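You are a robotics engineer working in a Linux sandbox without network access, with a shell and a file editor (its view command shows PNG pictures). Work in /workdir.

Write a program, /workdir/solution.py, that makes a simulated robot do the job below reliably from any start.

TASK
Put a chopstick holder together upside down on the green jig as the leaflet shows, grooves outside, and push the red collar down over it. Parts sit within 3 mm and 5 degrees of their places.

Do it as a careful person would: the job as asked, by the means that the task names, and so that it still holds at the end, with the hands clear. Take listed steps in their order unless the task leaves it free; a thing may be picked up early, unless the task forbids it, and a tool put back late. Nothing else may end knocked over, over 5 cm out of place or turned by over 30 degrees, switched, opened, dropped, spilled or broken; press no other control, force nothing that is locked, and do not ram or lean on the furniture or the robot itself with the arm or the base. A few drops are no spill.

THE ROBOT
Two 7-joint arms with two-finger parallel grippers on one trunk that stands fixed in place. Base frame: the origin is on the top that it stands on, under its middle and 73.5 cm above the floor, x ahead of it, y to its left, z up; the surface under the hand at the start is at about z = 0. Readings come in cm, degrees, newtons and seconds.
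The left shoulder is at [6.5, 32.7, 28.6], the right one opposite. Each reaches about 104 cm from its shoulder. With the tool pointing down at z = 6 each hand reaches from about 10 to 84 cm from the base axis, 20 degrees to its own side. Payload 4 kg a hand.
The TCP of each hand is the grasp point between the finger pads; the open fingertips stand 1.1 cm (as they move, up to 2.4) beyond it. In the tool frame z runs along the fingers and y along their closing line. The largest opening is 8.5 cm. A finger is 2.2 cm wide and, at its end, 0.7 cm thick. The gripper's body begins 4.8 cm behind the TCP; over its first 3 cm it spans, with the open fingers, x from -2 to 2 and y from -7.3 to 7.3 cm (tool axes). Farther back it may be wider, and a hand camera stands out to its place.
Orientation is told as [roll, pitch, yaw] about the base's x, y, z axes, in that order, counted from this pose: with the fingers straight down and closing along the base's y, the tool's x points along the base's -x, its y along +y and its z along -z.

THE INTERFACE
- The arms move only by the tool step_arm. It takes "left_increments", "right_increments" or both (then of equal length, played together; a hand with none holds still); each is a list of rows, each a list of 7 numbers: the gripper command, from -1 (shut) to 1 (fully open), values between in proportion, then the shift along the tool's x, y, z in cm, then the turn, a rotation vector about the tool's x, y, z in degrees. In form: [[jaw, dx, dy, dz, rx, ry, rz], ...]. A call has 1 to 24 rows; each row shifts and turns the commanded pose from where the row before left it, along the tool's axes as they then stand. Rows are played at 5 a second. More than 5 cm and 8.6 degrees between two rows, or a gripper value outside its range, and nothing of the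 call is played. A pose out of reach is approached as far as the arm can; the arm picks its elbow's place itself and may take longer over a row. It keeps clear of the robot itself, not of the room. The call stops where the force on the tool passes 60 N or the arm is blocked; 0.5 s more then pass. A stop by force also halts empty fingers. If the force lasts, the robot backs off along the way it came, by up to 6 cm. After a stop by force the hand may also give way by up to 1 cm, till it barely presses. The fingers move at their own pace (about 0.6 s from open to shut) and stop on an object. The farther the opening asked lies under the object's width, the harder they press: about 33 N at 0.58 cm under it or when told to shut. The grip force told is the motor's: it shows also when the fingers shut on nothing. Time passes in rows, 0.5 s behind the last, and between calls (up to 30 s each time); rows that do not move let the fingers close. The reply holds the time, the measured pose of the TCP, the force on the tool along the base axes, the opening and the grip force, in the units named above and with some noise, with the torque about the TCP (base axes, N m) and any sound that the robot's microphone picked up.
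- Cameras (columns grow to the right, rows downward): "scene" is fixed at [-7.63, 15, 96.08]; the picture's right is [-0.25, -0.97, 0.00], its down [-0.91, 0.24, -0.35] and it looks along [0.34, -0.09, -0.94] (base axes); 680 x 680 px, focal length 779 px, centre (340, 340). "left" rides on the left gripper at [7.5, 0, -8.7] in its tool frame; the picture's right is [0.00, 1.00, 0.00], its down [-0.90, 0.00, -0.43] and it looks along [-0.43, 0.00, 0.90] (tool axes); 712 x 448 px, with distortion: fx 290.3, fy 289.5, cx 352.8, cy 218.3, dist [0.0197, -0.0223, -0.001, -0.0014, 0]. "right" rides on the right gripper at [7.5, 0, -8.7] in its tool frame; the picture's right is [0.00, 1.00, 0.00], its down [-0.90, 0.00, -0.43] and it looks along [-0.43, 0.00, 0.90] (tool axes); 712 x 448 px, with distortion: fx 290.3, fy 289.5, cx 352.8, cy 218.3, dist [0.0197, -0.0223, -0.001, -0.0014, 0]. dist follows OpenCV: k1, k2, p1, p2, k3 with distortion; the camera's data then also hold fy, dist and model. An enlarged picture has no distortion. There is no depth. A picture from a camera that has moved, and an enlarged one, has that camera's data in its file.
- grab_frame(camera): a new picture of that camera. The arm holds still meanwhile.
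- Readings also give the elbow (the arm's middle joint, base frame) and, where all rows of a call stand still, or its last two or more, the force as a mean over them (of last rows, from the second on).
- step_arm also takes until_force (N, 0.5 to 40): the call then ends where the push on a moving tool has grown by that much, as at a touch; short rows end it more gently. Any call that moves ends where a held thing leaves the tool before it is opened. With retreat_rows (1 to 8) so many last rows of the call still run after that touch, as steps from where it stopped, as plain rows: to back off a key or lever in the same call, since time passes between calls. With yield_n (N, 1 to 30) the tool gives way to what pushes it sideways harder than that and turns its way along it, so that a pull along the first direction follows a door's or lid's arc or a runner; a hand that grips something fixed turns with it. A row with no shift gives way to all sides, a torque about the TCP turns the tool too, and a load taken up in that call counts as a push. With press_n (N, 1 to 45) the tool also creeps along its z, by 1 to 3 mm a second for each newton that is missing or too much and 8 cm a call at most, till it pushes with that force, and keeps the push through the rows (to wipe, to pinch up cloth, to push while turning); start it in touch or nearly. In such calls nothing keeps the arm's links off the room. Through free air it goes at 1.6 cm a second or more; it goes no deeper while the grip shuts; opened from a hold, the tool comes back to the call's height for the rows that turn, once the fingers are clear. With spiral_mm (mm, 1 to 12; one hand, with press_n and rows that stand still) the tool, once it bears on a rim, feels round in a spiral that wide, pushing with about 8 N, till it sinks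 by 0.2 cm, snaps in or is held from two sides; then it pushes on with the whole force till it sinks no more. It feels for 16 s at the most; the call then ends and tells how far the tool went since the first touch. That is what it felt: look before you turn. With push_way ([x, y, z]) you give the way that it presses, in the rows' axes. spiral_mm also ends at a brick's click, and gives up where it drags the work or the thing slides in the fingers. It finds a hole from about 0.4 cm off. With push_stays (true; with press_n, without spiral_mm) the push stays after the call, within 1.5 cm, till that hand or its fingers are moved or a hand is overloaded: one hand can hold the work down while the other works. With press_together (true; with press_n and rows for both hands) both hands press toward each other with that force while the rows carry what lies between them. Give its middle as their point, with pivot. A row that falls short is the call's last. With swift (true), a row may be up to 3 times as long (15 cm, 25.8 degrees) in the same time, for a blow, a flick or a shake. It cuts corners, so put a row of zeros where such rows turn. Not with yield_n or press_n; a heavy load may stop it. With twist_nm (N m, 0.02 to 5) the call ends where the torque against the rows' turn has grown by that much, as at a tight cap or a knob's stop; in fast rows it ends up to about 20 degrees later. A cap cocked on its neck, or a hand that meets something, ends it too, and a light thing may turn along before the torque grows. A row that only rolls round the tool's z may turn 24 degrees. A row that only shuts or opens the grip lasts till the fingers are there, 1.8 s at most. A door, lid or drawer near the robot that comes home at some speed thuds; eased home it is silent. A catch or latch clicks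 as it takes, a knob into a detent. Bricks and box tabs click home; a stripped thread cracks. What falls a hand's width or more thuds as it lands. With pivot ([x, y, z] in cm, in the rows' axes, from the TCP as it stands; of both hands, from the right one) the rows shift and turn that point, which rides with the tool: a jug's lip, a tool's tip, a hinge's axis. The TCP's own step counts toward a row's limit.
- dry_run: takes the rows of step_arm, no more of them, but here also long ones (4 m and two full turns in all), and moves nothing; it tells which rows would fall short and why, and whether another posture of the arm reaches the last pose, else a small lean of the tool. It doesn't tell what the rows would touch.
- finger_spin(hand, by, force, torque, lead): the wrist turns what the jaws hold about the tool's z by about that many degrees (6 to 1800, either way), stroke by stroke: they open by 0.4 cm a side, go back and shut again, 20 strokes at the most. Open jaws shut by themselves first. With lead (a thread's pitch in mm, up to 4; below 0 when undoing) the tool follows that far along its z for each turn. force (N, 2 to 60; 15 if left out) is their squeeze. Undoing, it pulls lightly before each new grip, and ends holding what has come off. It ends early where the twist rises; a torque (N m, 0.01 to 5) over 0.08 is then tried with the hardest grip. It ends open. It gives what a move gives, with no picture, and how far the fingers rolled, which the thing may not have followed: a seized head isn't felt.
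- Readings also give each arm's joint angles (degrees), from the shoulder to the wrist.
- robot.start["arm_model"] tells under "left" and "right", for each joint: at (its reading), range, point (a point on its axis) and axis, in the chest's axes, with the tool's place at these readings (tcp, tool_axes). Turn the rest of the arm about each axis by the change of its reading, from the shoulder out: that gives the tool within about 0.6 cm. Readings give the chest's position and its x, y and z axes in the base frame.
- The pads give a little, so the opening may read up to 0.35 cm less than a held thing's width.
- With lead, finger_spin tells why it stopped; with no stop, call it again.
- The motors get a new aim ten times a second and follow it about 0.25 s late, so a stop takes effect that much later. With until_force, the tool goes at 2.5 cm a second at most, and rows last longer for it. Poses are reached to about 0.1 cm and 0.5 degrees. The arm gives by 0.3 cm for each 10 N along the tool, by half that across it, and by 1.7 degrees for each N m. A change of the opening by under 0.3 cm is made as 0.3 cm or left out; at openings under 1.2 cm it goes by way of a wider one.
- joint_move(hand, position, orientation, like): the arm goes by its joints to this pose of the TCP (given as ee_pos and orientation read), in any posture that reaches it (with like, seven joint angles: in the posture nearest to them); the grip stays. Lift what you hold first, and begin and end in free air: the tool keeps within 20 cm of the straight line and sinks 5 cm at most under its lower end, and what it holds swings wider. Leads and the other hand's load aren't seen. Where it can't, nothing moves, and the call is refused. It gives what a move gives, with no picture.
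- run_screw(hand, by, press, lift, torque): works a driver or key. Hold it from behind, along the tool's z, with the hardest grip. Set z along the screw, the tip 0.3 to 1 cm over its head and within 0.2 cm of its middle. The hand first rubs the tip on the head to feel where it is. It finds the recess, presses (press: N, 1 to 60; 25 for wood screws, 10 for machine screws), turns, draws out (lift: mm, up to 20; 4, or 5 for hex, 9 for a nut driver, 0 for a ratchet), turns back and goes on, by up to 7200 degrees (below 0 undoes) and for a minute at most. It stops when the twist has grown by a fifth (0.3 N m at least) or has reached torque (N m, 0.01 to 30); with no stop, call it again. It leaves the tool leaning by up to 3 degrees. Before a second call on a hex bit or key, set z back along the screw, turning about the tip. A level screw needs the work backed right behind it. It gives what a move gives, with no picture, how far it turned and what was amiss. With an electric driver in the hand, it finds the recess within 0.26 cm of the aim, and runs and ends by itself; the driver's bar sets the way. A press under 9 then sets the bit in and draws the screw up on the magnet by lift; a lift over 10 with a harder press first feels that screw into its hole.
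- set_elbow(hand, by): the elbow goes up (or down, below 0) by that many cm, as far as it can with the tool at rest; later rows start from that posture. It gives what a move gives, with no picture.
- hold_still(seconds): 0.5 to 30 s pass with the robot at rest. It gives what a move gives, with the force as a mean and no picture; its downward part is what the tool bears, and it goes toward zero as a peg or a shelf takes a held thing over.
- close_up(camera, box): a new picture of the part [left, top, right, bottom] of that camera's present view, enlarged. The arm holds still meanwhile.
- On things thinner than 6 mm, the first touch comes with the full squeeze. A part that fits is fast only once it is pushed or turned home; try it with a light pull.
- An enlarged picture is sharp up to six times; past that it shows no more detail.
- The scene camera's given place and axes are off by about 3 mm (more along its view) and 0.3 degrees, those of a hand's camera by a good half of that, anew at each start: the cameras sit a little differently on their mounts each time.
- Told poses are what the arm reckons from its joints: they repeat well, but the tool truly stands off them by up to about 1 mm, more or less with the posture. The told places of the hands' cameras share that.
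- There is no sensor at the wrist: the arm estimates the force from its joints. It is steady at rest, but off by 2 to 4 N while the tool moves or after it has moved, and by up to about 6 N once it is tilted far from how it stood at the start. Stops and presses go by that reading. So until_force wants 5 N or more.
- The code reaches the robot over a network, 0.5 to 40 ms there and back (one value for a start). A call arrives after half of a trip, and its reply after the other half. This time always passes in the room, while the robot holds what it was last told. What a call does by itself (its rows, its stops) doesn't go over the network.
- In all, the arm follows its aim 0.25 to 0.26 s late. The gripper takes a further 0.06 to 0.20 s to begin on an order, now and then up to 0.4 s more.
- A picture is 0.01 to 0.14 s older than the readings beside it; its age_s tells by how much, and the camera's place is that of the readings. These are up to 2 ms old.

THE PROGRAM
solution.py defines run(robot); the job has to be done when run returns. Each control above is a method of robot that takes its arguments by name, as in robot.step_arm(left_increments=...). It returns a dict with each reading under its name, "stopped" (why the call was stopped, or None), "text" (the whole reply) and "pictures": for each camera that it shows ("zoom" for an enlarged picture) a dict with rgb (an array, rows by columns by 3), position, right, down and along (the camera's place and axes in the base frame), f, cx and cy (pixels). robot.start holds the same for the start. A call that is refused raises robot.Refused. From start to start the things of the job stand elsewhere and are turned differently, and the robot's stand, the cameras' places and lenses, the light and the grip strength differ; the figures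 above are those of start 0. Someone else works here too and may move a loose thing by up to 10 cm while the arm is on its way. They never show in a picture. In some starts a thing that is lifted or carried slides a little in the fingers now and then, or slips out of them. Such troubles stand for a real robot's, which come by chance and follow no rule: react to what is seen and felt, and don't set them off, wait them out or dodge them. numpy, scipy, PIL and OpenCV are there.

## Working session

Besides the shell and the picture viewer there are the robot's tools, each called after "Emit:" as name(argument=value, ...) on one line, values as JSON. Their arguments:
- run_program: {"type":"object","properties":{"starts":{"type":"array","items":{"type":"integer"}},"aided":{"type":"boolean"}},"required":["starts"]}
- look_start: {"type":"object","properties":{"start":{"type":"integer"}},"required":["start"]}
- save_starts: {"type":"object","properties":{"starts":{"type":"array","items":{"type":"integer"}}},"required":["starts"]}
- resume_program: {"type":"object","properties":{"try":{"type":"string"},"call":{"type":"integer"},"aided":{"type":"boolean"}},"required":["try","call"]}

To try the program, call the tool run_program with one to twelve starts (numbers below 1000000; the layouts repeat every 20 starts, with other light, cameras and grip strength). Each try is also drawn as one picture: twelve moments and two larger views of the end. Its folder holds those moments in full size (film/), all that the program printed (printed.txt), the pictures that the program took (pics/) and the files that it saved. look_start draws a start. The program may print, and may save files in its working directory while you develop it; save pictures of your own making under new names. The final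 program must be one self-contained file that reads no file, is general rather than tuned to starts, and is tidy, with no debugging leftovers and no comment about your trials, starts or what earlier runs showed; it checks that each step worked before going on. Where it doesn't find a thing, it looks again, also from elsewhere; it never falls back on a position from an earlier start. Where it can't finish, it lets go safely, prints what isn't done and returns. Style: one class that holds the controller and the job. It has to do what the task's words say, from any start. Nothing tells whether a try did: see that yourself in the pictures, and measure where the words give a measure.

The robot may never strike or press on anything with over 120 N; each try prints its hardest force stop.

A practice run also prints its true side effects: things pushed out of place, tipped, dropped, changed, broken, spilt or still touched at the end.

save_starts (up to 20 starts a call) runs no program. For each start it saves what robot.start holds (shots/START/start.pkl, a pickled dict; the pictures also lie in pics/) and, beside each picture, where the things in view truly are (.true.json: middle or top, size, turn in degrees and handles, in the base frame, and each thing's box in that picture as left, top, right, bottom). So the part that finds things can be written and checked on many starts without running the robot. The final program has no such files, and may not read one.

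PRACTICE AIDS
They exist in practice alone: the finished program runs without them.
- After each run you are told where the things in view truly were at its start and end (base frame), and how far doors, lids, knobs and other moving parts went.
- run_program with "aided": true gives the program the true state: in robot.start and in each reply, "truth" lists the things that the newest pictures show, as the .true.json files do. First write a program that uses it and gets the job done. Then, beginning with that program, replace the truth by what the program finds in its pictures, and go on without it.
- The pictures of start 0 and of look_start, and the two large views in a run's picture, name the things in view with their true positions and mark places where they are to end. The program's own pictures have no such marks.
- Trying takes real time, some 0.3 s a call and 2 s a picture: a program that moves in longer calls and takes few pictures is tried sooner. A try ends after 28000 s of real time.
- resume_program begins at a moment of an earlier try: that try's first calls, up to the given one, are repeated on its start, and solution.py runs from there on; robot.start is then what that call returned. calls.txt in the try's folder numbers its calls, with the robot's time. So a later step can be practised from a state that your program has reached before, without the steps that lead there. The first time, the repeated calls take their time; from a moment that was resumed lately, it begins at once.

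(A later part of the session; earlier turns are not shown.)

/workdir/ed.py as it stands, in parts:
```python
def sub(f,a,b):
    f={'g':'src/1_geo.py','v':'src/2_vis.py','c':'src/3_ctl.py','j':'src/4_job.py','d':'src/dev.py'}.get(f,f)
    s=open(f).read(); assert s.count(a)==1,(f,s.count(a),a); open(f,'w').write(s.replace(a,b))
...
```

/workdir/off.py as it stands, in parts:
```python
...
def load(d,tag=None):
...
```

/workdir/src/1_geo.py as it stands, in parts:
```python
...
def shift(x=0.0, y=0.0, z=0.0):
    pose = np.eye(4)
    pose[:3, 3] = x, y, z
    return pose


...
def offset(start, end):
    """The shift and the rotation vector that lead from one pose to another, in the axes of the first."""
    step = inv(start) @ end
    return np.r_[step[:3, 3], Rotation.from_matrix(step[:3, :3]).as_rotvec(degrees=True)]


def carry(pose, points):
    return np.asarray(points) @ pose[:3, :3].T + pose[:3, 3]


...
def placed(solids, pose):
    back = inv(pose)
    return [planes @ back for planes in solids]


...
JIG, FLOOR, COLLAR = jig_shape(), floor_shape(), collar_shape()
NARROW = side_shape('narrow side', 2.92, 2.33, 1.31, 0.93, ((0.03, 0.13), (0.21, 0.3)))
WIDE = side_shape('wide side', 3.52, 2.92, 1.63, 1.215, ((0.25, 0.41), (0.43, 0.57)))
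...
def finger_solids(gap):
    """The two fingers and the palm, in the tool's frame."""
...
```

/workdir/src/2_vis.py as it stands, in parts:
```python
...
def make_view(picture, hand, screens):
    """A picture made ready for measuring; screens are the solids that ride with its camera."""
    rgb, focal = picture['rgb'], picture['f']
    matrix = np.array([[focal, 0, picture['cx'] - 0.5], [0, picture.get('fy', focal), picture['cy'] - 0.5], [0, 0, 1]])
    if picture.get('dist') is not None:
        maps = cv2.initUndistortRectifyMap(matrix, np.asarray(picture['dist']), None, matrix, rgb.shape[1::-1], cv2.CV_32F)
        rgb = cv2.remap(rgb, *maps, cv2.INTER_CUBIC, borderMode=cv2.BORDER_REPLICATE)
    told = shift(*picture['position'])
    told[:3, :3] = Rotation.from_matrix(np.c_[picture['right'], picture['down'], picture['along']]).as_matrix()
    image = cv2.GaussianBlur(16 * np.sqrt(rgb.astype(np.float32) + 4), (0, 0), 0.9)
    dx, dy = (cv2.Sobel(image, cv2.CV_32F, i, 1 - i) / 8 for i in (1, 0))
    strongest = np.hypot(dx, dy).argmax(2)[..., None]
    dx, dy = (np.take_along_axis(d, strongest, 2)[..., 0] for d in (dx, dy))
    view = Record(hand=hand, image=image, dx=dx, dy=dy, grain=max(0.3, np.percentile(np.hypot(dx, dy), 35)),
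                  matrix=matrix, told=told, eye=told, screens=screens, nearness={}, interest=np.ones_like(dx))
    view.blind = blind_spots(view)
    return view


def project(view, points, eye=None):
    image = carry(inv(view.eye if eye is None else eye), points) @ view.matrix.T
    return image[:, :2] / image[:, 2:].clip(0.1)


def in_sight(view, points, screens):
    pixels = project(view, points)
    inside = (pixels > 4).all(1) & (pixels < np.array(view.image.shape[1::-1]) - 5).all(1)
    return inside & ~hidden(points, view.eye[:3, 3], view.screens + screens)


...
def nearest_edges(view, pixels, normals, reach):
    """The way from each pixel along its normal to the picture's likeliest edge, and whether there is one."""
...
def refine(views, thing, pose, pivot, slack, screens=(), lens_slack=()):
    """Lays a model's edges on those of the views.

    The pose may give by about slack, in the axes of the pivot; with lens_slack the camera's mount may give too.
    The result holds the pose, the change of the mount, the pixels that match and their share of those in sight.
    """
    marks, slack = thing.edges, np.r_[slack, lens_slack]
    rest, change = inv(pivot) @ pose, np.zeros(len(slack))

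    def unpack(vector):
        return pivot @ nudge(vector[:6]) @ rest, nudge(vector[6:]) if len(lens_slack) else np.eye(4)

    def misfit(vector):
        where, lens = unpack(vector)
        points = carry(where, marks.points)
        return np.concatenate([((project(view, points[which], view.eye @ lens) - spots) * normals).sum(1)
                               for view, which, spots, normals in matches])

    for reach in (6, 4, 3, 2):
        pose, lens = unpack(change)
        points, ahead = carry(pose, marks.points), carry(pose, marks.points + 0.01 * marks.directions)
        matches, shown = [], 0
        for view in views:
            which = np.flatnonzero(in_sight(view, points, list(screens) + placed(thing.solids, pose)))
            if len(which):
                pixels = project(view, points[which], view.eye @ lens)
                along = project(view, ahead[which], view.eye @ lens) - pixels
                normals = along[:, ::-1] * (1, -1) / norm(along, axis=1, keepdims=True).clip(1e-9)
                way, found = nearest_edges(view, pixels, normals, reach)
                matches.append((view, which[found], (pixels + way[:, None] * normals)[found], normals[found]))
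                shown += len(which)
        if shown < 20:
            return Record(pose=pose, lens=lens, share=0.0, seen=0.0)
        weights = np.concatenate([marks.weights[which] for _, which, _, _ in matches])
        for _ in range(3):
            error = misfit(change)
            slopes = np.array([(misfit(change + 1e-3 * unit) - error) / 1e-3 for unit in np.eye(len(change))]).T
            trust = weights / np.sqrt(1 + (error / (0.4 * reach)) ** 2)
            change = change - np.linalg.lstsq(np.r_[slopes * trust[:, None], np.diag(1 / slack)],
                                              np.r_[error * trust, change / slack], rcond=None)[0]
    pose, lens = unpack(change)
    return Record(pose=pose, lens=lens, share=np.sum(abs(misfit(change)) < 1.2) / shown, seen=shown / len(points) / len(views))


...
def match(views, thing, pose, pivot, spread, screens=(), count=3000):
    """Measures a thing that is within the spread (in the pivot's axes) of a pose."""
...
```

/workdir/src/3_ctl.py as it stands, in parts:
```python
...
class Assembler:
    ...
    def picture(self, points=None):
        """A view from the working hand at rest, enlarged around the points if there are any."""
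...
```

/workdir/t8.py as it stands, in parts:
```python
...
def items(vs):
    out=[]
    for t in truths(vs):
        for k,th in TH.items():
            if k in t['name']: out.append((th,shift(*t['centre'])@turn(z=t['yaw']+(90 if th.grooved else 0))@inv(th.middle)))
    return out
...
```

```bash
cd /workdir && cat t18.py t9.py; head -40 runs/020_start0/log.txt | sed -e 's/array//g; s/\[ */[/g; s/  */ /g; s/ \]/]/g' | cut -c1-170
```

```text
from t9 import *
import json
side_seat = shift(SEAT_RADIUS, 0, BOARD_TOP) @ turn(y=-SIDE_LEAN)
def layout(n):
    T=json.load(open(glob.glob(f'shots/{n}/**/*scene*.true.json',recursive=True)[0])); T=T if isinstance(T,list) else T['things']
    W=[t['centre'] for t in T if 'wide' in t['name']]; J=np.array([W[0][0]-4,(W[0][1]+W[1][1])/2,0])
    j.jig=shift(*J); c=[t for t in T if 'collar' in t['name']][0]
    parts=[(FLOOR,shift(*J)@shift(-8,19,1.6)@turn(z=-70),shift(z=CORE_TOP))]
    for th,y,a in ((NARROW,27.5,90),(NARROW,-27.5,-90),(WIDE,-17,180),(WIDE,17,0)): parts.append((th,shift(*J)@shift(4,y,1.2)@turn(z=180),turn(z=a)@side_seat))
    parts.append((COLLAR,shift(*c['centre'][:2])@turn(z=c['yaw']),shift(z=COLLAR_SEAT)@turn(z=90)))
    j.loose=[Record(thing=t,pose=p,merit=.7,middle=(p@t.middle)[:3,3]) for t,p,s in parts]; j.mounted=[]
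    j.stands=[Record(points=(q:=carry(shift(z=-p[2,3])@p,b)),solid=solid(q)) for t,p,s in parts for b in STANDS[t.name][1]]
    return parts
if __name__=='__main__':
  for n in range(20):
    out=[]; t0=time.time(); j.hand='left'
    for th,p,seat in layout(n):
        try: r=j.plan(th,p,seat); j.hand=r.hand; out.append(f"{r.hand[0]}{r.number//7}.{(0,-8,8,-16,16,-24,24)[r.number%7]}:{r.merit:.0f}")
        except RuntimeError: out.append('FAIL')
        j.loose=[l for l in j.loose if l.pose is not p]; j.mounted.append(Record(thing=th,rest=seat))
    print(n,*out,round(time.time()-t0))
from off import *
st=pickle.load(open(sorted(glob.glob('shots/*/start.pkl'))[0],'rb'))
class R: start=st; Refused=KeyError
j=Assembler(R)
print(np.array(st['arm_model']['right']['range']).T)
if __name__=='__main__':
  for z in (2.5,19,27):
    print(z,[ (r,j.posture('right',shift(6+r,-33,z)@turn(z=90)@DOWN)[0][[1,3,5]].round().astype(int).tolist()) for r in (14,18,22,26,30)])
  for c,yaw in (((24,-27.1),46),((21.8,-27.4),-24),((24.9,-25.3),176),((20,-27),100),((6.3,-17.4),107)):
    j.jig=shift(35,6); pose=shift(*c)@turn(z=yaw); out=[]
    for n,(g,lean) in enumerate(j.grasps(COLLAR,pose)):
        p=pose@g; out.append(round(j.margin('right',[p]+j.lookouts(COLLAR,pose,p))))
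    print(c,out)
28 59s v8-8 l take_stock floor [-8 19 2]0.56 [5 -27 2]0.38 [-6 6 2]0.38 [5 31 2]0.36
28 59s v8-8 l take_stock narrow side [4 -27 7]0.48 [4 27 7]0.43
28 59s v8-8 l take_stock wide side [4 17 7]0.58 [4 -17 7]0.47
28 59s v8-8 l take_stock collar [-23 -14 1]0.54
28 59s v8-8 l plan ('floor', 'right', 28) 15.9 
52 129s v12-14 r examine floor 0.53 None at [-8.23 18.96 1.81] 
80 188s v22-22 l take_stock floor 
107 256s v30-30 r take_stock floor [2 15 1]0.56 [-8 19 2]0.52 [1 -26 3]0.49 [2 -15 2]0.47
 !! 107 256.5 mount/fetch/plan RuntimeError('no hand can get at the floor')
107 256s v30-30 r plan ('floor', 'right', 28) 16.9 
114 276s v30-32 r examine floor 0.68 [-0.01 -0.16 -0.05 -1.45 2.95 0.3] at [-8.16 18.98 1.94] TRUE [-8.01 19.01 1.9] y-70.0 t0 err [-0.02 0.03 -0.01]
114 276s v32-32 r plan ('floor', 'right', 28) 16.6 
119 288s v32-32 r pick gap 4.75
125 299s v32-33 r measure_grip 0.92 moved 0.30 total [-0.17 -0. 0.09 -0.58 2.86 0.13] TRUE [-0.11 0.01 15.] y-180.0 t3 err [-0.11 0.01 -0.13]
128 302s v33-34 r measure_grip 0.88 moved 0.07 total [-0.18 -0.01 0.06 -0.15 3.19 -0.05] TRUE [0.19 0.01 15.1] y-180.0 t1 err [-0.17 0.01 -0.09]
139 312s v34-36 r inspect floor 0.81 [-0.02 0.04 -0.04 0.47 2.96 -0.43] ok=False TRUE [-0.01 0.01 12.] y180.0 t0 err [-0.02 0.03 -0.09]
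139 312s v36-36 r plan ('floor', 'right', 7) 10.7 
145 330s v36-36 r pick gap 4.75
151 335s v36-37 r measure_grip 0.72 moved 0.26 total [-0.05 0.01 -0.04 1.36 -3.79 0.03] TRUE [-0.01 0.01 15.] y-180.0 t3 err [0.04 0.03 -0.04]
154 337s v37-38 r measure_grip 0.72 moved 0.09 total [-0.06 0.01 -0.03 0.89 -2.31 -0.22] TRUE [-0.01 0.01 15.] y-180.0 t1 err [-0.04 0.05 -0.05]
165 348s v38-40 r inspect floor 0.73 [-0.05 0.02 -0.04 0.92 -2.73 0.27] ok=True TRUE [-0.11 0.01 12.] y-180.0 t0 err [0.02 0. -0.09]
165 348s v40-40 r plan ('narrow side', 'left', 0) 16.0 
190 397s v44-46 l examine narrow side 0.94 [-0.02 0.02 0.03 -0.05 0.58 1.39] at [3.97 27.36 6.96] TRUE [4.15 27.38 7.1] y-90.0 t0 err [-0.13 0. -0.11]
 grooves (0.01, 0.16)
190 397s v46-46 l plan ('narrow side', 'left', 0) 17.0 
197 416s v46-46 l pick gap 0.55
203 424s v46-47 l measure_grip 0.91 moved 0.14 total [-0.08 -0.07 -0.06 -0.28 -0.19 0.11] TRUE [0.05 3.88 11.7] y180.0 t3 err [-0.16 0.07 -0.1]
217 438s v47-49 l inspect narrow side 0.88 [-0.01 0.09 -0.09 0.2 -0.07 -0.11] ok=True TRUE [0.05 2.78 7.7] y180.0 t3 err [-0.12 0.13 -0.1]
217 438s v49-49 l plan ('narrow side', 'right', 0) 15.9 
226 456s v49-51 r examine narrow side 0.85 [0.15 0.1 -0.11 -0.33 -0.35 4.68] at [4.1 -27.4 7.15] TRUE [3.99 -27.49 7.1] y-90.0 t0 err [-0.01 -0.04 -0.07]
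 grooves (0.1, 0.02)
226 456s v51-51 r plan ('narrow side', 'right', 0) 17.0 
231 464s v51-51 r pick gap 0.55
DROP [3.98 -26.72 18.94] 0.24
LANDED narrow side [(([-0.11, 2.91, 7.7]), 180.0, 3), (([3.99, -27.49, 7.1]), -90.0, 0)]
 !! 236 470.2 mount/set_side RuntimeError('test drop')
246 480s v52-54 r inspect narrow side 0.49 None ok=False 
246 480s v54-54 r plan ('narrow side', 'right', 0) 17.0 
254 489s v54-56 r examine narrow side 0.85 [-0.04 0.04 -0.02 -0.05 0.09 -0.25] at [3.98 -27.53 7.03] TRUE [3.99 -27.49 7.1] y-90.0 t0 err [0.02 -0.08 -0.09]
 grooves (0.1, 0.02)
```

```bash
cd /workdir && cat show.py off.py && python3 show.py 020_start0 13 31 35 39
```

```text
from off import *
TH={t.name:t for t in (JIG,FLOOR,COLLAR,NARROW,WIDE)}
d=sys.argv[1]; S=pickle.load(open(f'/workdir/runs/{d}/views.pkl','rb')); ims=[]
for a in sys.argv[2:]:
    i=int(a); s=S[i]; p=dict(s['p']); p['rgb']=cv2.imdecode(p['rgb'],1)
    v=make_view(p,s['hand'],placed(finger_solids(s['gap']),s['tool'])); v.rgb=p['rgb']
    if s.get('lens') is not None: v.eye=v.told@s['lens']
    F=s.get('fits') or (S[i+1].get('fits') if i+1<len(S) and S[i+1]['tag']==s['tag'] else None)
    im=draw(v,[(TH[F[-1][0]],F[-1][3])],F[-1][5]) if F else draw(v,[])
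    cv2.putText(im,f"{i} {s['tag']} {F[-1][4] if F else 0:.2f}",(5,20),0,.6,(255,255,255),2); ims.append(im)
mont(ims,'/workdir/v/a.png')
import pickle,sys,time,glob,os
src=''.join(open(f'/workdir/src/{n}.py').read() for n in ('1_geo','2_vis','3_ctl'))
if os.path.exists('/workdir/src/4_job.py'): src+=open('/workdir/src/4_job.py').read()
exec(compile(src,'main','exec'))
np.set_printoptions(precision=2,suppress=True,linewidth=200)
def load(d,tag=None):
    out=[]
    for s in pickle.load(open(f'/workdir/runs/{d}/views.pkl','rb')):
        if tag and not s['tag'].startswith(tag): continue
        p=dict(s['p']); p['rgb']=cv2.imdecode(p['rgb'],1)
        v=make_view(p,s['hand'],placed(finger_solids(s['gap']),s['tool'])); v.rgb=p['rgb']; v.s=s
        if s.get('lens') is not None: v.eye=v.told@s['lens']
        out.append(v)
    return out
def draw(v,items,screens=()):
    im=np.ascontiguousarray(v.rgb[...,::-1])
    for thing,pose in items:
        P=carry(pose,thing.edges.points); ok=in_sight(v,P,list(screens)+placed(thing.solids,pose))
        for a in project(v,P[ok]): cv2.circle(im,tuple(np.round(a*16).astype(int).tolist()),14,(255,255,0),-1,cv2.LINE_AA,4)
    return im
def mont(ims,name,cols=2):
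    ims=[cv2.resize(i,(712,448)) if i.shape[:2]!=(448,712) else i for i in ims]
    while len(ims)%cols: ims.append(ims[0]*0)
    cv2.imwrite(name,np.vstack([np.hstack(ims[i:i+cols]) for i in range(0,len(ims),cols)]))
def truths(vs):
    T={}
    for v in vs:
        for t in v.s['truth']: T[t['name'],tuple(t['centre'])]=t
    return list(T.values())
```

View /workdir/v/a.png

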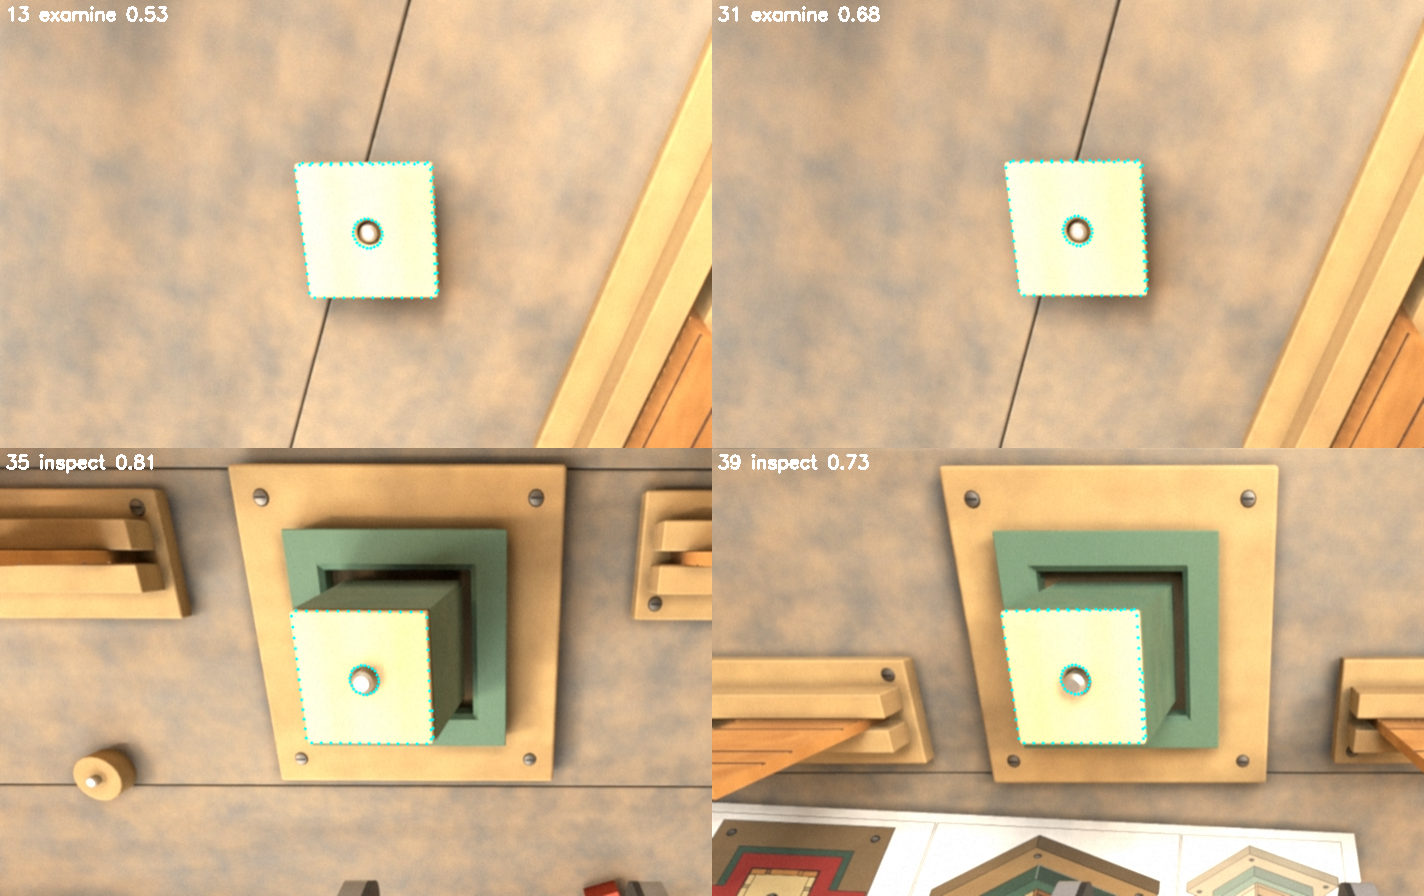

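```bash
cd /workdir && ls runs/*/views.pkl | sed 's/runs.//; s/_start/ /; s/.views.pkl//' | awk '{a[$1]=a[$1]" "$2} END{for(k in a) print k, a[k]}' | sort; du -sh runs; cat > t24.py <<'E'
from off import *
TH={t.name:t for t in (JIG,FLOOR,COLLAR,NARROW,WIDE)}
def mk(s):
    p=dict(s['p']); p['rgb']=cv2.imdecode(p['rgb'],1)
    v=make_view(p,s['hand'],placed(finger_solids(s['gap']),s['tool'])); v.rgb=p['rgb']
    if s.get('lens') is not None: v.eye=v.told@s['lens']
    return v
def cases(runs,tags=('examine','inspect')):
    for d in runs:
        S=pickle.load(open(f'/workdir/runs/{d}/views.pkl','rb'))
        for i,s in enumerate(S):
            if s['tag'] in tags and s.get('fits') and s.get('truth'):
                f=s['fits'][-1]
                if len(f)<6 or f[0] not in TH: continue
                th=TH[f[0]]; vs=[S[i-1],s] if s['tag']!='measure_grip' else [s]
                T=[t for q in vs for t in q['truth'] if th.name in t['name']]
                c=(f[3]@th.middle)[:3,3]; c0=(f[1]@th.middle)[:3,3]
                err=min([norm(c-t['centre']) for t in T],default=99); err0=min([norm(c0-t['centre']) for t in T],default=99)
                yield Record(run=d,i=i,tag=s['tag'],th=th,vs=vs,pose=f[1],pivot=f[2],fit=f[3],share=f[4],screens=f[5],err=err,err0=err0,T=T)
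def resid(views,th,pose,screens):
    m=th.edges; P=carry(pose,m.points); A=carry(pose,m.points+0.01*m.directions); W=[];I=[]
    for v in views:
        w=np.flatnonzero(in_sight(v,P,list(screens)+placed(th.solids,pose)))
        if not len(w): continue
        px=project(v,P[w]); al=project(v,A[w])-px; n=al[:,::-1]*(1,-1)/norm(al,axis=1,keepdims=True).clip(1e-9)
        way,f=nearest_edges(v,px,n,3); W.append(np.where(f,abs(way),9)); I.append(w)
    return (np.concatenate(W),np.concatenate(I)) if W else (np.array([9.]),np.array([0]))
if __name__=='__main__':
    runs=sorted(os.path.basename(os.path.dirname(p)) for p in glob.glob('runs/*/views.pkl') if p[5:8]>='012')
    out=[]
    for c in cases(runs):
        vs=[mk(s) for s in c.vs]; w,i=resid(vs,c.th,c.fit,c.screens)
        out.append(Record(run=c.run,i=c.i,tag=c.tag,name=c.th.name,share=c.share,err=c.err,err0=c.err0,w=w,idx=i,off=offset(c.pose,c.fit)))
    pickle.dump(out,open('v/res.pkl','wb')); print(len(out))
E
time python3 t24.py
```

```text
009  20 21 22 23 24 25 26 27 28 29
010  31 32
011  31 32
012  33 34 35 36
013  33 36 37 38 39 40 41 42
014  43 44 45 46 47 48 49 50 52 54 55
016  48 52 56 57
018  0 1 10 2 3 4 5 7
019  11 13 14 15 18 2 8 9
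020  0 1 12 4
3.0G	runs
583
real	1m43.736s
user	3m8.064s
sys	0m10.792s
```

```bash
cd /workdir && cat > t25.py <<'E'
from off import *
D=pickle.load(open('v/res.pkl','rb'))
for name in ('floor','narrow side','wide side','collar'):
  for tag in ('examine','inspect'):
    C=[c for c in D if c.name==name and c.tag==tag]
    t=[c for c in C if c.err<0.6]; f=[c for c in C if c.err>=0.6]
    print(name,tag,len(t),len(f))
    for tol in (1.2,1.7,2.2):
        a=np.sort([np.mean(c.w<tol) for c in t]); b=np.sort([np.mean(c.w<tol) for c in f])[::-1]
        print('  ',tol,a[:5],'|',b[:5])
    print('   true tilts', np.percentile([norm(c.off[3:5]) for c in t],[50,90,100]))
E
python3 t25.py
```

```text
floor examine 57 29
   1.2 [0.43 0.53 0.54 0.56 0.65] | [0.52 0.51 0.5  0.49 0.49]
   1.7 [0.5  0.62 0.65 0.68 0.77] | [0.63 0.6  0.57 0.56 0.56]
   2.2 [0.6  0.7  0.79 0.87 0.89] | [0.72 0.68 0.61 0.61 0.6 ]
   true tilts [ 0.94  3.05 18.37]
floor inspect 48 7
   1.2 [0.61 0.63 0.67 0.68 0.71] | [0.62 0.56 0.54 0.49 0.46]
   1.7 [0.7  0.78 0.81 0.83 0.83] | [0.74 0.7  0.66 0.64 0.6 ]
   2.2 [0.86 0.9  0.91 0.91 0.91] | [0.76 0.75 0.75 0.72 0.69]
   true tilts [1.31 2.65 3.08]
narrow side examine 108 38
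   1.2 [0.71 0.72 0.73 0.74 0.75] | [0.68 0.67 0.67 0.63 0.62]
   1.7 [0.79 0.79 0.8  0.8  0.8 ] | [0.7  0.7  0.69 0.69 0.67]
   2.2 [0.82 0.82 0.83 0.84 0.86] | [0.72 0.71 0.71 0.7  0.69]
   true tilts [0.48 1.07 1.44]
narrow side inspect 69 34
   1.2 [0.81 0.81 0.82 0.84 0.84] | [0.55 0.53 0.52 0.52 0.5 ]
   1.7 [0.87 0.9  0.9  0.91 0.91] | [0.62 0.58 0.58 0.57 0.57]
   2.2 [0.9  0.92 0.92 0.92 0.92] | [0.68 0.65 0.63 0.62 0.62]
   true tilts [0.36 1.94 3.43]
wide side examine 75 5
   1.2 [0.63 0.65 0.69 0.72 0.72] | [0.65 0.56 0.51 0.43 0.27]
   1.7 [0.78 0.79 0.8  0.81 0.84] | [0.7  0.63 0.6  0.5  0.31]
   2.2 [0.84 0.86 0.86 0.87 0.89] | [0.73 0.68 0.64 0.57 0.35]
   true tilts [0.55 1.05 5.7 ]
wide side inspect 61 8
   1.2 [0.61 0.71 0.73 0.73 0.74] | [0.59 0.51 0.5  0.5  0.46]
   1.7 [0.74 0.82 0.82 0.83 0.83] | [0.63 0.55 0.53 0.53 0.5 ]
   2.2 [0.78 0.84 0.85 0.86 0.86] | [0.67 0.58 0.58 0.56 0.52]
   true tilts [0.36 4.97 5.79]
collar examine 22 0
   1.2 [0.87 0.95 0.95 0.95 0.96] | []
   1.7 [0.93 0.98 0.98 0.98 0.98] | []
   2.2 [0.98 0.98 0.98 1.   1.  ] | []
   true tilts [0.33 0.53 0.85]
collar inspect 18 4
   1.2 [0.86 0.87 0.9  0.91 0.91] | [0.23 0.22 0.21 0.19]
   1.7 [0.96 0.96 0.97 0.97 0.97] | [0.27 0.24 0.24 0.22]
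   2.2 [0.97 0.98 0.98 0.98 0.98] | [0.31 0.29 0.27 0.23]
   true tilts [0.36 0.59 0.86]
```

```bash
cd /workdir && cat > t25.py <<'E'
from off import *
D=pickle.load(open('v/res.pkl','rb')); TH={t.name:t for t in (JIG,FLOOR,COLLAR,NARROW,WIDE)}
def scores(c):
    m=TH[c.name].edges; ok=c.w<2; w=m.weights[c.idx]**2; P=m.points[c.idx]; d=m.directions[c.idx]
    out={'plain':ok.mean(),'weighted':np.average(ok,weights=w)}
    mid=P-TH[c.name].middle[:3,3]
    halves=[ok[h].mean() for k in ((1,2) if 'side' in c.name else (0,1)) for h in (mid[:,k]>0,mid[:,k]<0) if h.sum()>10] or [0]
    out['minhalf']=min(halves)
    k=abs(d).argmax(1); ds=[ok[k==q].mean() for q in range(3) if (k==q).sum()>15] or [0]
    out['mindir']=min(ds); out['both']=min(halves+ds)
    return out
for name in ('floor','narrow side','wide side'):
  for tag in ('examine','inspect'):
    C=[c for c in D if c.name==name and c.tag==tag]
    t=[scores(c) for c in C if c.err<0.6]; f=[scores(c) for c in C if c.err>=0.6]
    print(name,tag,len(t),len(f))
    for k in t[0]:
        print('  ',k.ljust(9),np.sort([s[k] for s in t])[:5],'|',np.sort([s[k] for s in f])[::-1][:5])
for c in D:
    s=scores(c)
    if (c.err>=0.6 and s['both']>0.55) or (c.err<0.6 and s['both']<0.62): print(c.run,c.i,c.tag,c.name,round(c.share,2),'err',round(c.err,1),round(s['plain'],2),round(s['both'],2),c.off.round(1))
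E
python3 t25.py
```

```text
floor examine 57 29
   plain     [0.56 0.68 0.75 0.78 0.87] | [0.7  0.65 0.59 0.59 0.58]
   weighted  [0.55 0.67 0.78 0.82 0.88] | [0.69 0.67 0.6  0.6  0.6 ]
   minhalf   [0.43 0.61 0.69 0.75 0.78] | [0.57 0.49 0.48 0.45 0.44]
   mindir    [0.43 0.56 0.67 0.74 0.79] | [0.64 0.52 0.47 0.44 0.43]
   both      [0.43 0.56 0.67 0.74 0.78] | [0.52 0.48 0.44 0.43 0.42]
floor inspect 48 7
   plain     [0.78 0.84 0.88 0.89 0.9 ] | [0.76 0.73 0.71 0.69 0.64]
   weighted  [0.75 0.82 0.88 0.89 0.89] | [0.76 0.74 0.73 0.72 0.63]
   minhalf   [0.74 0.77 0.83 0.83 0.83] | [0.7  0.69 0.63 0.58 0.56]
   mindir    [0.66 0.78 0.81 0.82 0.83] | [0.74 0.64 0.62 0.61 0.55]
   both      [0.66 0.77 0.78 0.81 0.82] | [0.7  0.61 0.58 0.56 0.55]
narrow side examine 108 38
   plain     [0.8  0.82 0.83 0.83 0.83] | [0.71 0.71 0.7  0.7  0.69]
   weighted  [0.83 0.85 0.85 0.87 0.89] | [0.61 0.6  0.6  0.59 0.59]
   minhalf   [0.63 0.68 0.72 0.74 0.75] | [0.52 0.51 0.47 0.45 0.41]
   mindir    [0.64 0.67 0.67 0.67 0.69] | [0.64 0.59 0.55 0.5  0.5 ]
   both      [0.63 0.64 0.67 0.67 0.67] | [0.51 0.47 0.4  0.39 0.38]
narrow side inspect 69 34
   plain     [0.9  0.91 0.91 0.91 0.92] | [0.66 0.62 0.59 0.59 0.59]
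   weighted  [0.86 0.87 0.87 0.88 0.9 ] | [0.6  0.58 0.55 0.53 0.52]
   minhalf   [0.87 0.88 0.88 0.89 0.89] | [0.61 0.57 0.54 0.48 0.47]
   mindir    [0.66 0.71 0.71 0.71 0.71] | [0.5  0.49 0.43 0.4  0.39]
   both      [0.66 0.71 0.71 0.71 0.71] | [0.47 0.44 0.43 0.4  0.39]
wide side examine 75 5
   plain     [0.83 0.84 0.85 0.86 0.88] | [0.72 0.68 0.62 0.54 0.34]
   weighted  [0.88 0.88 0.9  0.9  0.91] | [0.72 0.67 0.61 0.58 0.48]
   minhalf   [0.54 0.8  0.81 0.82 0.82] | [0.51 0.5  0.49 0.46 0.18]
   mindir    [0.77 0.78 0.78 0.79 0.81] | [0.42 0.33 0.23 0.22 0.19]
   both      [0.54 0.77 0.78 0.78 0.81] | [0.42 0.33 0.22 0.19 0.18]
wide side inspect 61 8
   plain     [0.77 0.83 0.84 0.85 0.85] | [0.64 0.57 0.56 0.54 0.52]
   weighted  [0.85 0.9  0.9  0.9  0.91] | [0.57 0.49 0.47 0.46 0.42]
   minhalf   [0.65 0.76 0.78 0.78 0.78] | [0.43 0.43 0.42 0.4  0.4 ]
   mindir    [0.69 0.72 0.75 0.78 0.79] | [0.46 0.38 0.32 0.22 0.22]
   both      [0.65 0.72 0.75 0.78 0.78] | [0.43 0.38 0.32 0.22 0.22]
016_start48 16 inspect floor 0.64 err 22.7 0.76 0.7 [ 0.  -0.  -0.3  3.6  2.8 -0.5]
016_start52 46 inspect floor 0.55 err 21.3 0.69 0.56 [ 0.   0.  -0.4 -2.   3.2 -0.5]
016_start52 69 inspect floor 0.51 err 21.4 0.64 0.58 [-0.  -0.  -0.4  2.7  2.4 -1.1]
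016_start56 16 inspect floor 0.57 err 22.9 0.73 0.61 [ 0.  -0.  -0.3  2.6  3.6 -0.2]
016_start57 16 inspect floor 0.46 err 23.3 0.71 0.55 [-0.   0.  -0.2  1.9 -1.5  0.2]
016_start57 40 examine floor 0.54 err 0.2 0.68 0.56 [-0.1  0.1 -0.4 16.6  7.9  3.9]
016_start57 50 examine floor 0.43 err 0.2 0.56 0.43 [-0.  -0.1  0.8  8.1  0.1  0.3]
020_start4 93 examine wide side 0.72 err 0.1 0.83 0.54 [-0.1 -1.2 -0.6 -4.9 -0.2  0. ]
```

```bash
cd /workdir && python3 show.py 020_start4 43 46 47 90 91 93 && grep -n "joint_move" runs/020_start4/calls.txt | sed -n 1,200p | awk -F'[: ]+' '$2>=205 && $2<=235' | cut -c1-330; sed -n 226,231p runs/020_start4/calls.txt | cut -c1-300
```

```text
208:208 433.1 s joint_move
213:213 441.5 s joint_move
227:227 464.9 s joint_move
230:230 472.8 s joint_move
226 456.6 s step_arm
227 464.9 s joint_move
228 466.2 s step_arm
229 467.6 s step_arm
230 472.8 s joint_move
231 474.1 s step_arm
```

View /workdir/v/a.png

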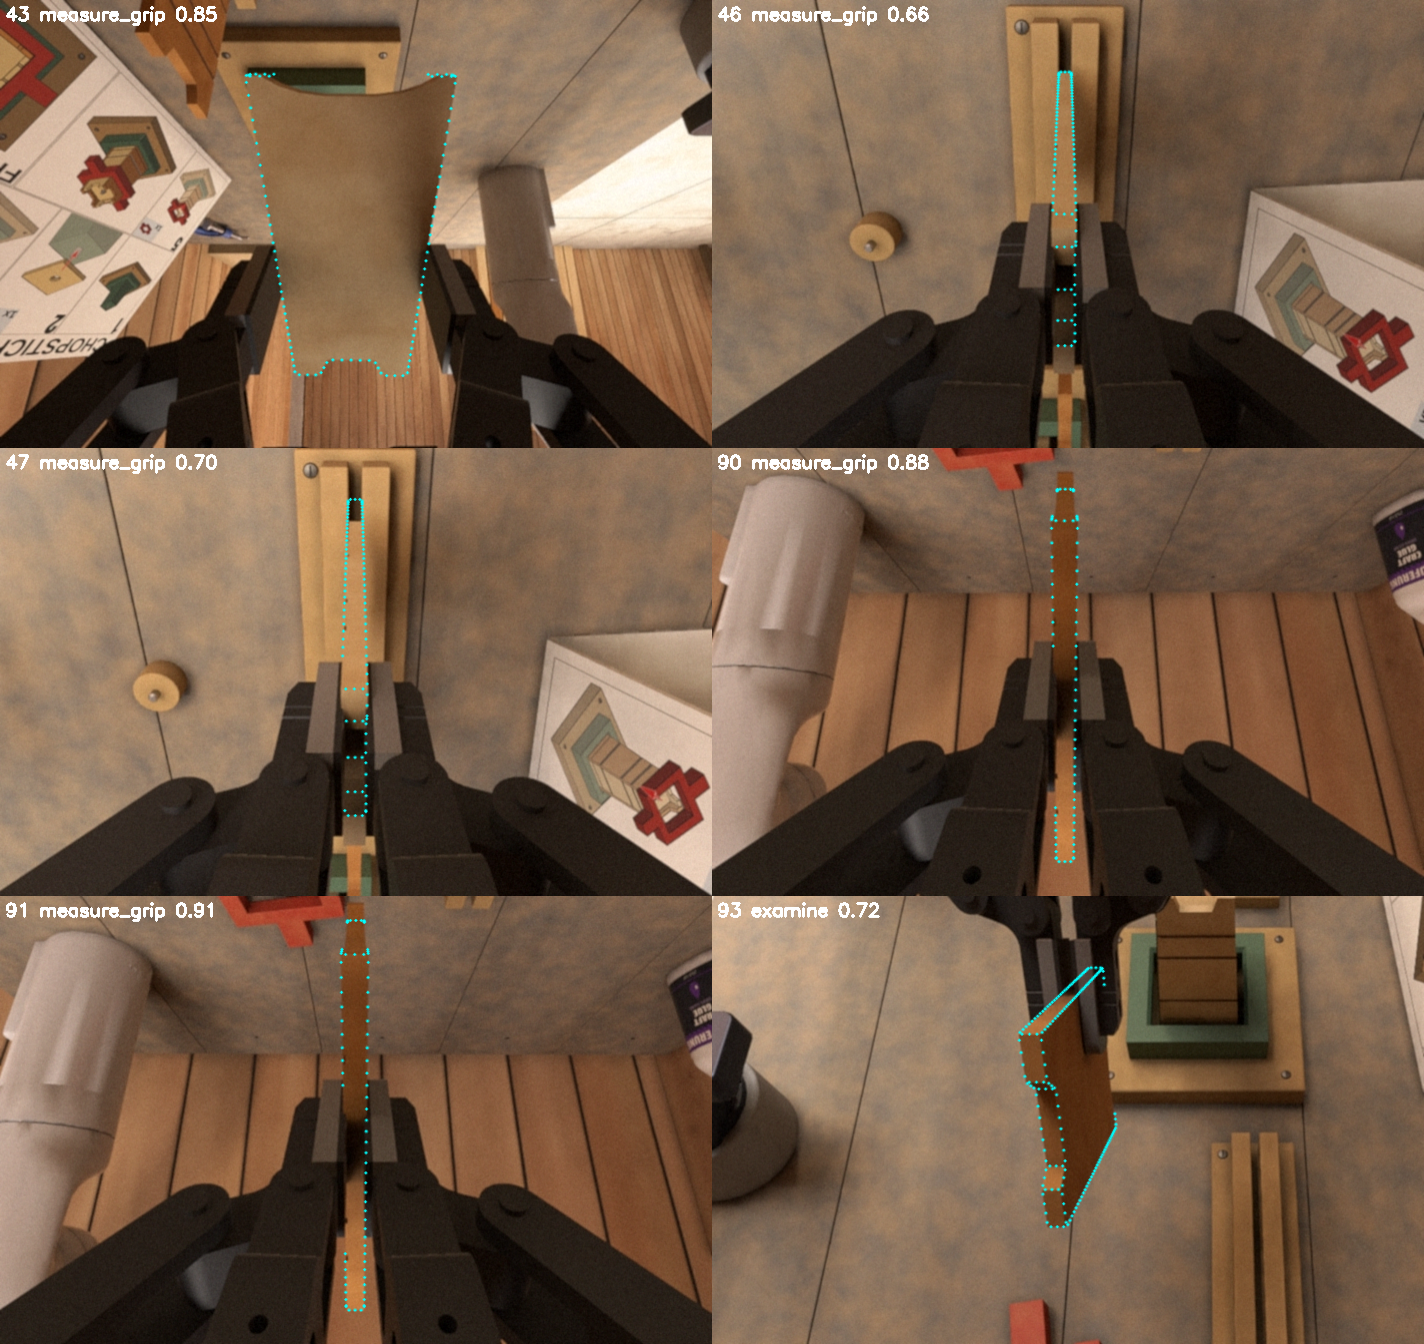

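```bash
cd /workdir && cat > t26.py <<'E'
from t24 import *
runs=sorted(os.path.basename(os.path.dirname(p)) for p in glob.glob('runs/*/views.pkl') if p[5:8]>='012')
C=[]
for d in runs:
    S=pickle.load(open(f'/workdir/runs/{d}/views.pkl','rb')); grip=None
    for i,s in enumerate(S):
        if s['tag']=='measure_grip' and s.get('fits') and s.get('truth'):
            f=s['fits'][0]; th=TH[f[0]]
            T=[t for t in s['truth'] if th.name in t['name']]; c=(s['fits'][-1][3]@th.middle)[:3,3]
            t=min(T,key=lambda t:norm(c-t['centre'])) if T else None
            C.append(Record(run=d,i=i,s={k:v for k,v in s.items() if k!='fits'},name=th.name,fits=s['fits'],t=t,err=(c-t['centre']) if t else np.full(3,99.)))
pickle.dump(C,open('v/mg.pkl','wb'))
for name in ('floor','narrow side','wide side','collar'):
    c=[x for x in C if x.name==name]; e=np.array([norm(x.err) for x in c]); print(name,len(c),np.percentile(e,[50,90,97]))
    for x in c:
        if norm(x.err)>0.42: print('   ',x.run,x.i,[round(f[4],2) for f in x.fits],x.err)
E
python3 t26.py
```

```text
floor 75 [0.14 0.23 0.31]
    014_start46 14 [np.float64(0.62)] [ 0.01 -0.32 -0.46]
narrow side 106 [0.18 0.38 2.15]
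    012_start34 35 [np.float64(0.87)] [-0.5   0.07 -0.49]
    012_start36 24 [np.float64(0.91)] [-0.21 -0.2  -0.34]
    013_start36 25 [np.float64(0.88)] [-0.3  -0.22 -0.43]
    020_start4 46 [np.float64(0.66)] [-0.08 -0.34 -1.36]
    020_start4 47 [np.float64(0.7)] [-0.05  0.09 -1.31]
    020_start4 48 [np.float64(0.47), np.float64(0.44)] [-0.05  1.24 -1.86]
    020_start4 49 [np.float64(0.55)] [-0.12  0.06 -1.68]
    020_start4 50 [np.float64(0.6)] [-0.13  0.05 -2.61]
    020_start4 51 [np.float64(0.7)] [-0.1   0.36 -2.34]
    020_start4 52 [np.float64(0.73)] [-0.1   0.16 -2.46]
wide side 80 [0.18 0.29 0.87]
    020_start12 78 [np.float64(0.86)] [-0.03  0.9  -0.21]
    020_start12 79 [np.float64(0.86)] [-0.01  0.87 -0.27]
    020_start4 90 [np.float64(0.88)] [-0.09 -0.87 -0.11]
    020_start4 91 [np.float64(0.91)] [-0.1  -0.81 -0.19]
collar 38 [0.12 0.17 0.19]
```

```bash
cd /workdir && cat ed.py && python3 - <<'E'
from ed import *
sub('v',"""    The result holds the pose, the change of the mount, the pixels that match and their share of those in sight.
""","""    The result holds the pose, the change of the mount, how much of the model is in sight and the share of that which matches.
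""")
sub('v',"""        matches, shown = [], 0
""","""        matches, shown = [], np.zeros(len(points))
""")
sub('v',"""                shown += len(which)
        if shown < 20:
""","""                shown[which] += 1
        if shown.sum() < 20:
""")
sub('v',"""    return Record(pose=pose, lens=lens, share=np.sum(abs(misfit(change)) < 1.2) / shown, seen=shown / len(points) / len(views))
""","""    share = (abs(misfit(change)) < views[0].tolerance) @ weights ** 2 / (shown @ marks.weights ** 2)
    return Record(pose=pose, lens=lens, share=share, seen=shown.mean() / len(views))
""")
sub('v',"""                  matrix=matrix, told=told, eye=told, screens=screens, nearness={}, interest=np.ones_like(dx))
""","""                  matrix=matrix, told=told, eye=told, screens=screens, nearness={}, interest=np.ones_like(dx),
                  tolerance=2.0 if picture.get('dist') is None else 1.2)
""")
E
cat > t27.py <<'E'
from t24 import *
C=pickle.load(open('v/mg.pkl','rb')); out=[]
for x in C:
    if x.t is None: continue
    th=TH[x.name]; v=mk(x.s); f=x.fits[0]; tool=x.s['tool']; before=tool@shift(z=-0.3)@inv(tool)@f[1]
    w=x.s['gap']; across,roll=(0.2,0.3) if w<1 else (0.5,4 if w>3 else 0.3)
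    a=refine([v],th,before,f[2],(across,0.08,0.6,roll,6,0.4),f[5])
    b=match([v],th,f[1],f[2],(across,0.08,0.6,roll,6,0.4),f[5])
    e=lambda p: norm((p@th.middle)[:3,3]-x.t['centre'])
    out.append((x.run,x.i,x.name,e(before),a.share,e(a.pose),b.share,e(b.pose)))
pickle.dump(out,open('v/mg2.pkl','wb'))
for o in out:
    if max(o[5],o[7])>0.4 or max(o[4],o[6])<0.8: print(o[0],o[1],o[2][:6],'before %.2f | stay %.2f e%.2f | search %.2f e%.2f'%o[3:])
E
time python3 t27.py
```

```text
def sub(f,a,b):
    f={'g':'src/1_geo.py','v':'src/2_vis.py','c':'src/3_ctl.py','j':'src/4_job.py','d':'src/dev.py'}.get(f,f)
    s=open(f).read(); assert s.count(a)==1,(f,s.count(a),a); open(f,'w').write(s.replace(a,b))
def cut(f,a,b,new):
    f={'g':'src/1_geo.py','v':'src/2_vis.py','c':'src/3_ctl.py','j':'src/4_job.py','d':'src/dev.py'}.get(f,f)
    s=open(f).read(); i=s.index(a); k=s.index(b,i); open(f,'w').write(s[:i]+new+s[k:])
012_start33 33 narrow before 1.18 | stay 0.73 e1.21 | search 1.00 e0.13
012_start33 53 narrow before 1.25 | stay 0.77 e1.31 | search 0.96 e0.11
012_start33 65 wide s before 0.82 | stay 0.71 e0.83 | search 0.89 e0.14
012_start34 36 narrow before 0.52 | stay 0.78 e0.50 | search 0.96 e0.22
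012_start35 23 narrow before 0.16 | stay 0.61 e0.58 | search 0.98 e0.21
012_start36 23 narrow before 0.80 | stay 0.82 e0.84 | search 0.97 e0.25
012_start36 28 narrow before 0.65 | stay 0.81 e0.56 | search 0.99 e0.21
012_start36 29 narrow before 0.37 | stay 0.87 e0.44 | search 0.95 e0.25
012_start36 32 narrow before 0.77 | stay 0.80 e0.93 | search 0.98 e0.19
012_start36 66 wide s before 0.30 | stay 0.78 e0.42 | search 0.91 e0.22
013_start33 14 floor before 0.66 | stay 0.43 e0.46 | search 0.95 e0.15
013_start36 23 narrow before 1.31 | stay 0.77 e1.24 | search 0.88 e1.11
013_start36 25 narrow before 0.30 | stay 0.98 e0.42 | search 1.00 e0.43
013_start36 62 collar before 0.78 | stay 0.56 e0.59 | search 1.00 e0.18
013_start36 64 collar before 0.62 | stay 0.53 e0.52 | search 1.00 e0.21
013_start38 14 floor before 0.26 | stay 0.70 e0.27 | search 0.80 e0.13
013_start38 28 narrow before 0.56 | stay 0.75 e0.50 | search 0.98 e0.16
013_start38 51 wide s before 0.58 | stay 0.67 e0.55 | search 0.93 e0.14
013_start41 23 narrow before 0.84 | stay 0.73 e0.69 | search 0.92 e0.14
013_start41 34 wide s before 0.92 | stay 0.73 e1.06 | search 1.00 e0.18
013_start42 23 narrow before 0.85 | stay 0.75 e1.02 | search 0.97 e0.17
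014_start44 28 narrow before 0.60 | stay 0.76 e0.74 | search 0.97 e0.18
014_start47 14 floor before 0.69 | stay 0.55 e0.46 | search 0.95 e0.15
014_start48 39 wide s before 0.52 | stay 0.65 e0.50 | search 0.94 e0.17
014_start49 14 floor before 0.64 | stay 0.60 e0.46 | search 0.95 e0.20
014_start49 24 narrow before 0.73 | stay 0.67 e0.94 | search 0.92 e0.18
014_start50 14 floor before 0.31 | stay 0.68 e0.34 | search 0.76 e0.17
014_start52 14 floor before 0.66 | stay 0.49 e0.49 | search 0.97 e0.13
014_start52 25 narrow before 0.68 | stay 0.79 e0.79 | search 0.99 e0.16
014_start54 24 narrow before 0.34 | stay 0.70 e0.49 | search 0.95 e0.20
014_start54 25 narrow before 0.18 | stay 0.92 e0.41 | search 0.97 e0.26
014_start54 52 wide s before 0.56 | stay 0.63 e0.67 | search 0.95 e0.13
014_start55 29 narrow before 1.51 | stay 0.81 e1.62 | search 0.91 e1.06
014_start55 40 wide s before 0.73 | stay 0.72 e0.71 | search 0.95 e0.19
020_start12 78 wide s before 0.31 | stay 0.84 e0.18 | search 0.94 e0.92
020_start12 79 wide s before 0.84 | stay 0.94 e0.92 | search 0.93 e0.91
020_start4 46 narrow before 0.20 | stay 0.81 e0.12 | search 0.74 e1.40
020_start4 47 narrow before 1.46 | stay 0.74 e1.47 | search 0.82 e1.31
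020_start4 48 narrow before 1.33 | stay 0.73 e1.21 | search 0.71 e2.32
020_start4 49 narrow before 1.26 | stay 0.71 e1.23 | search 0.64 e1.68
020_start4 50 narrow before 1.74 | stay 0.68 e1.79 | search 0.72 e2.61
020_start4 51 narrow before 2.58 | stay 0.73 e2.55 | search 0.82 e2.37
020_start4 52 narrow before 2.44 | stay 0.82 e2.36 | search 0.82 e2.47
020_start4 90 wide s before 0.16 | stay 0.90 e0.16 | search 0.90 e0.89
020_start4 91 wide s before 0.87 | stay 0.92 e0.87 | search 0.92 e0.84
real	1m19.782s
user	2m26.470s
sys	0m2.624s
```

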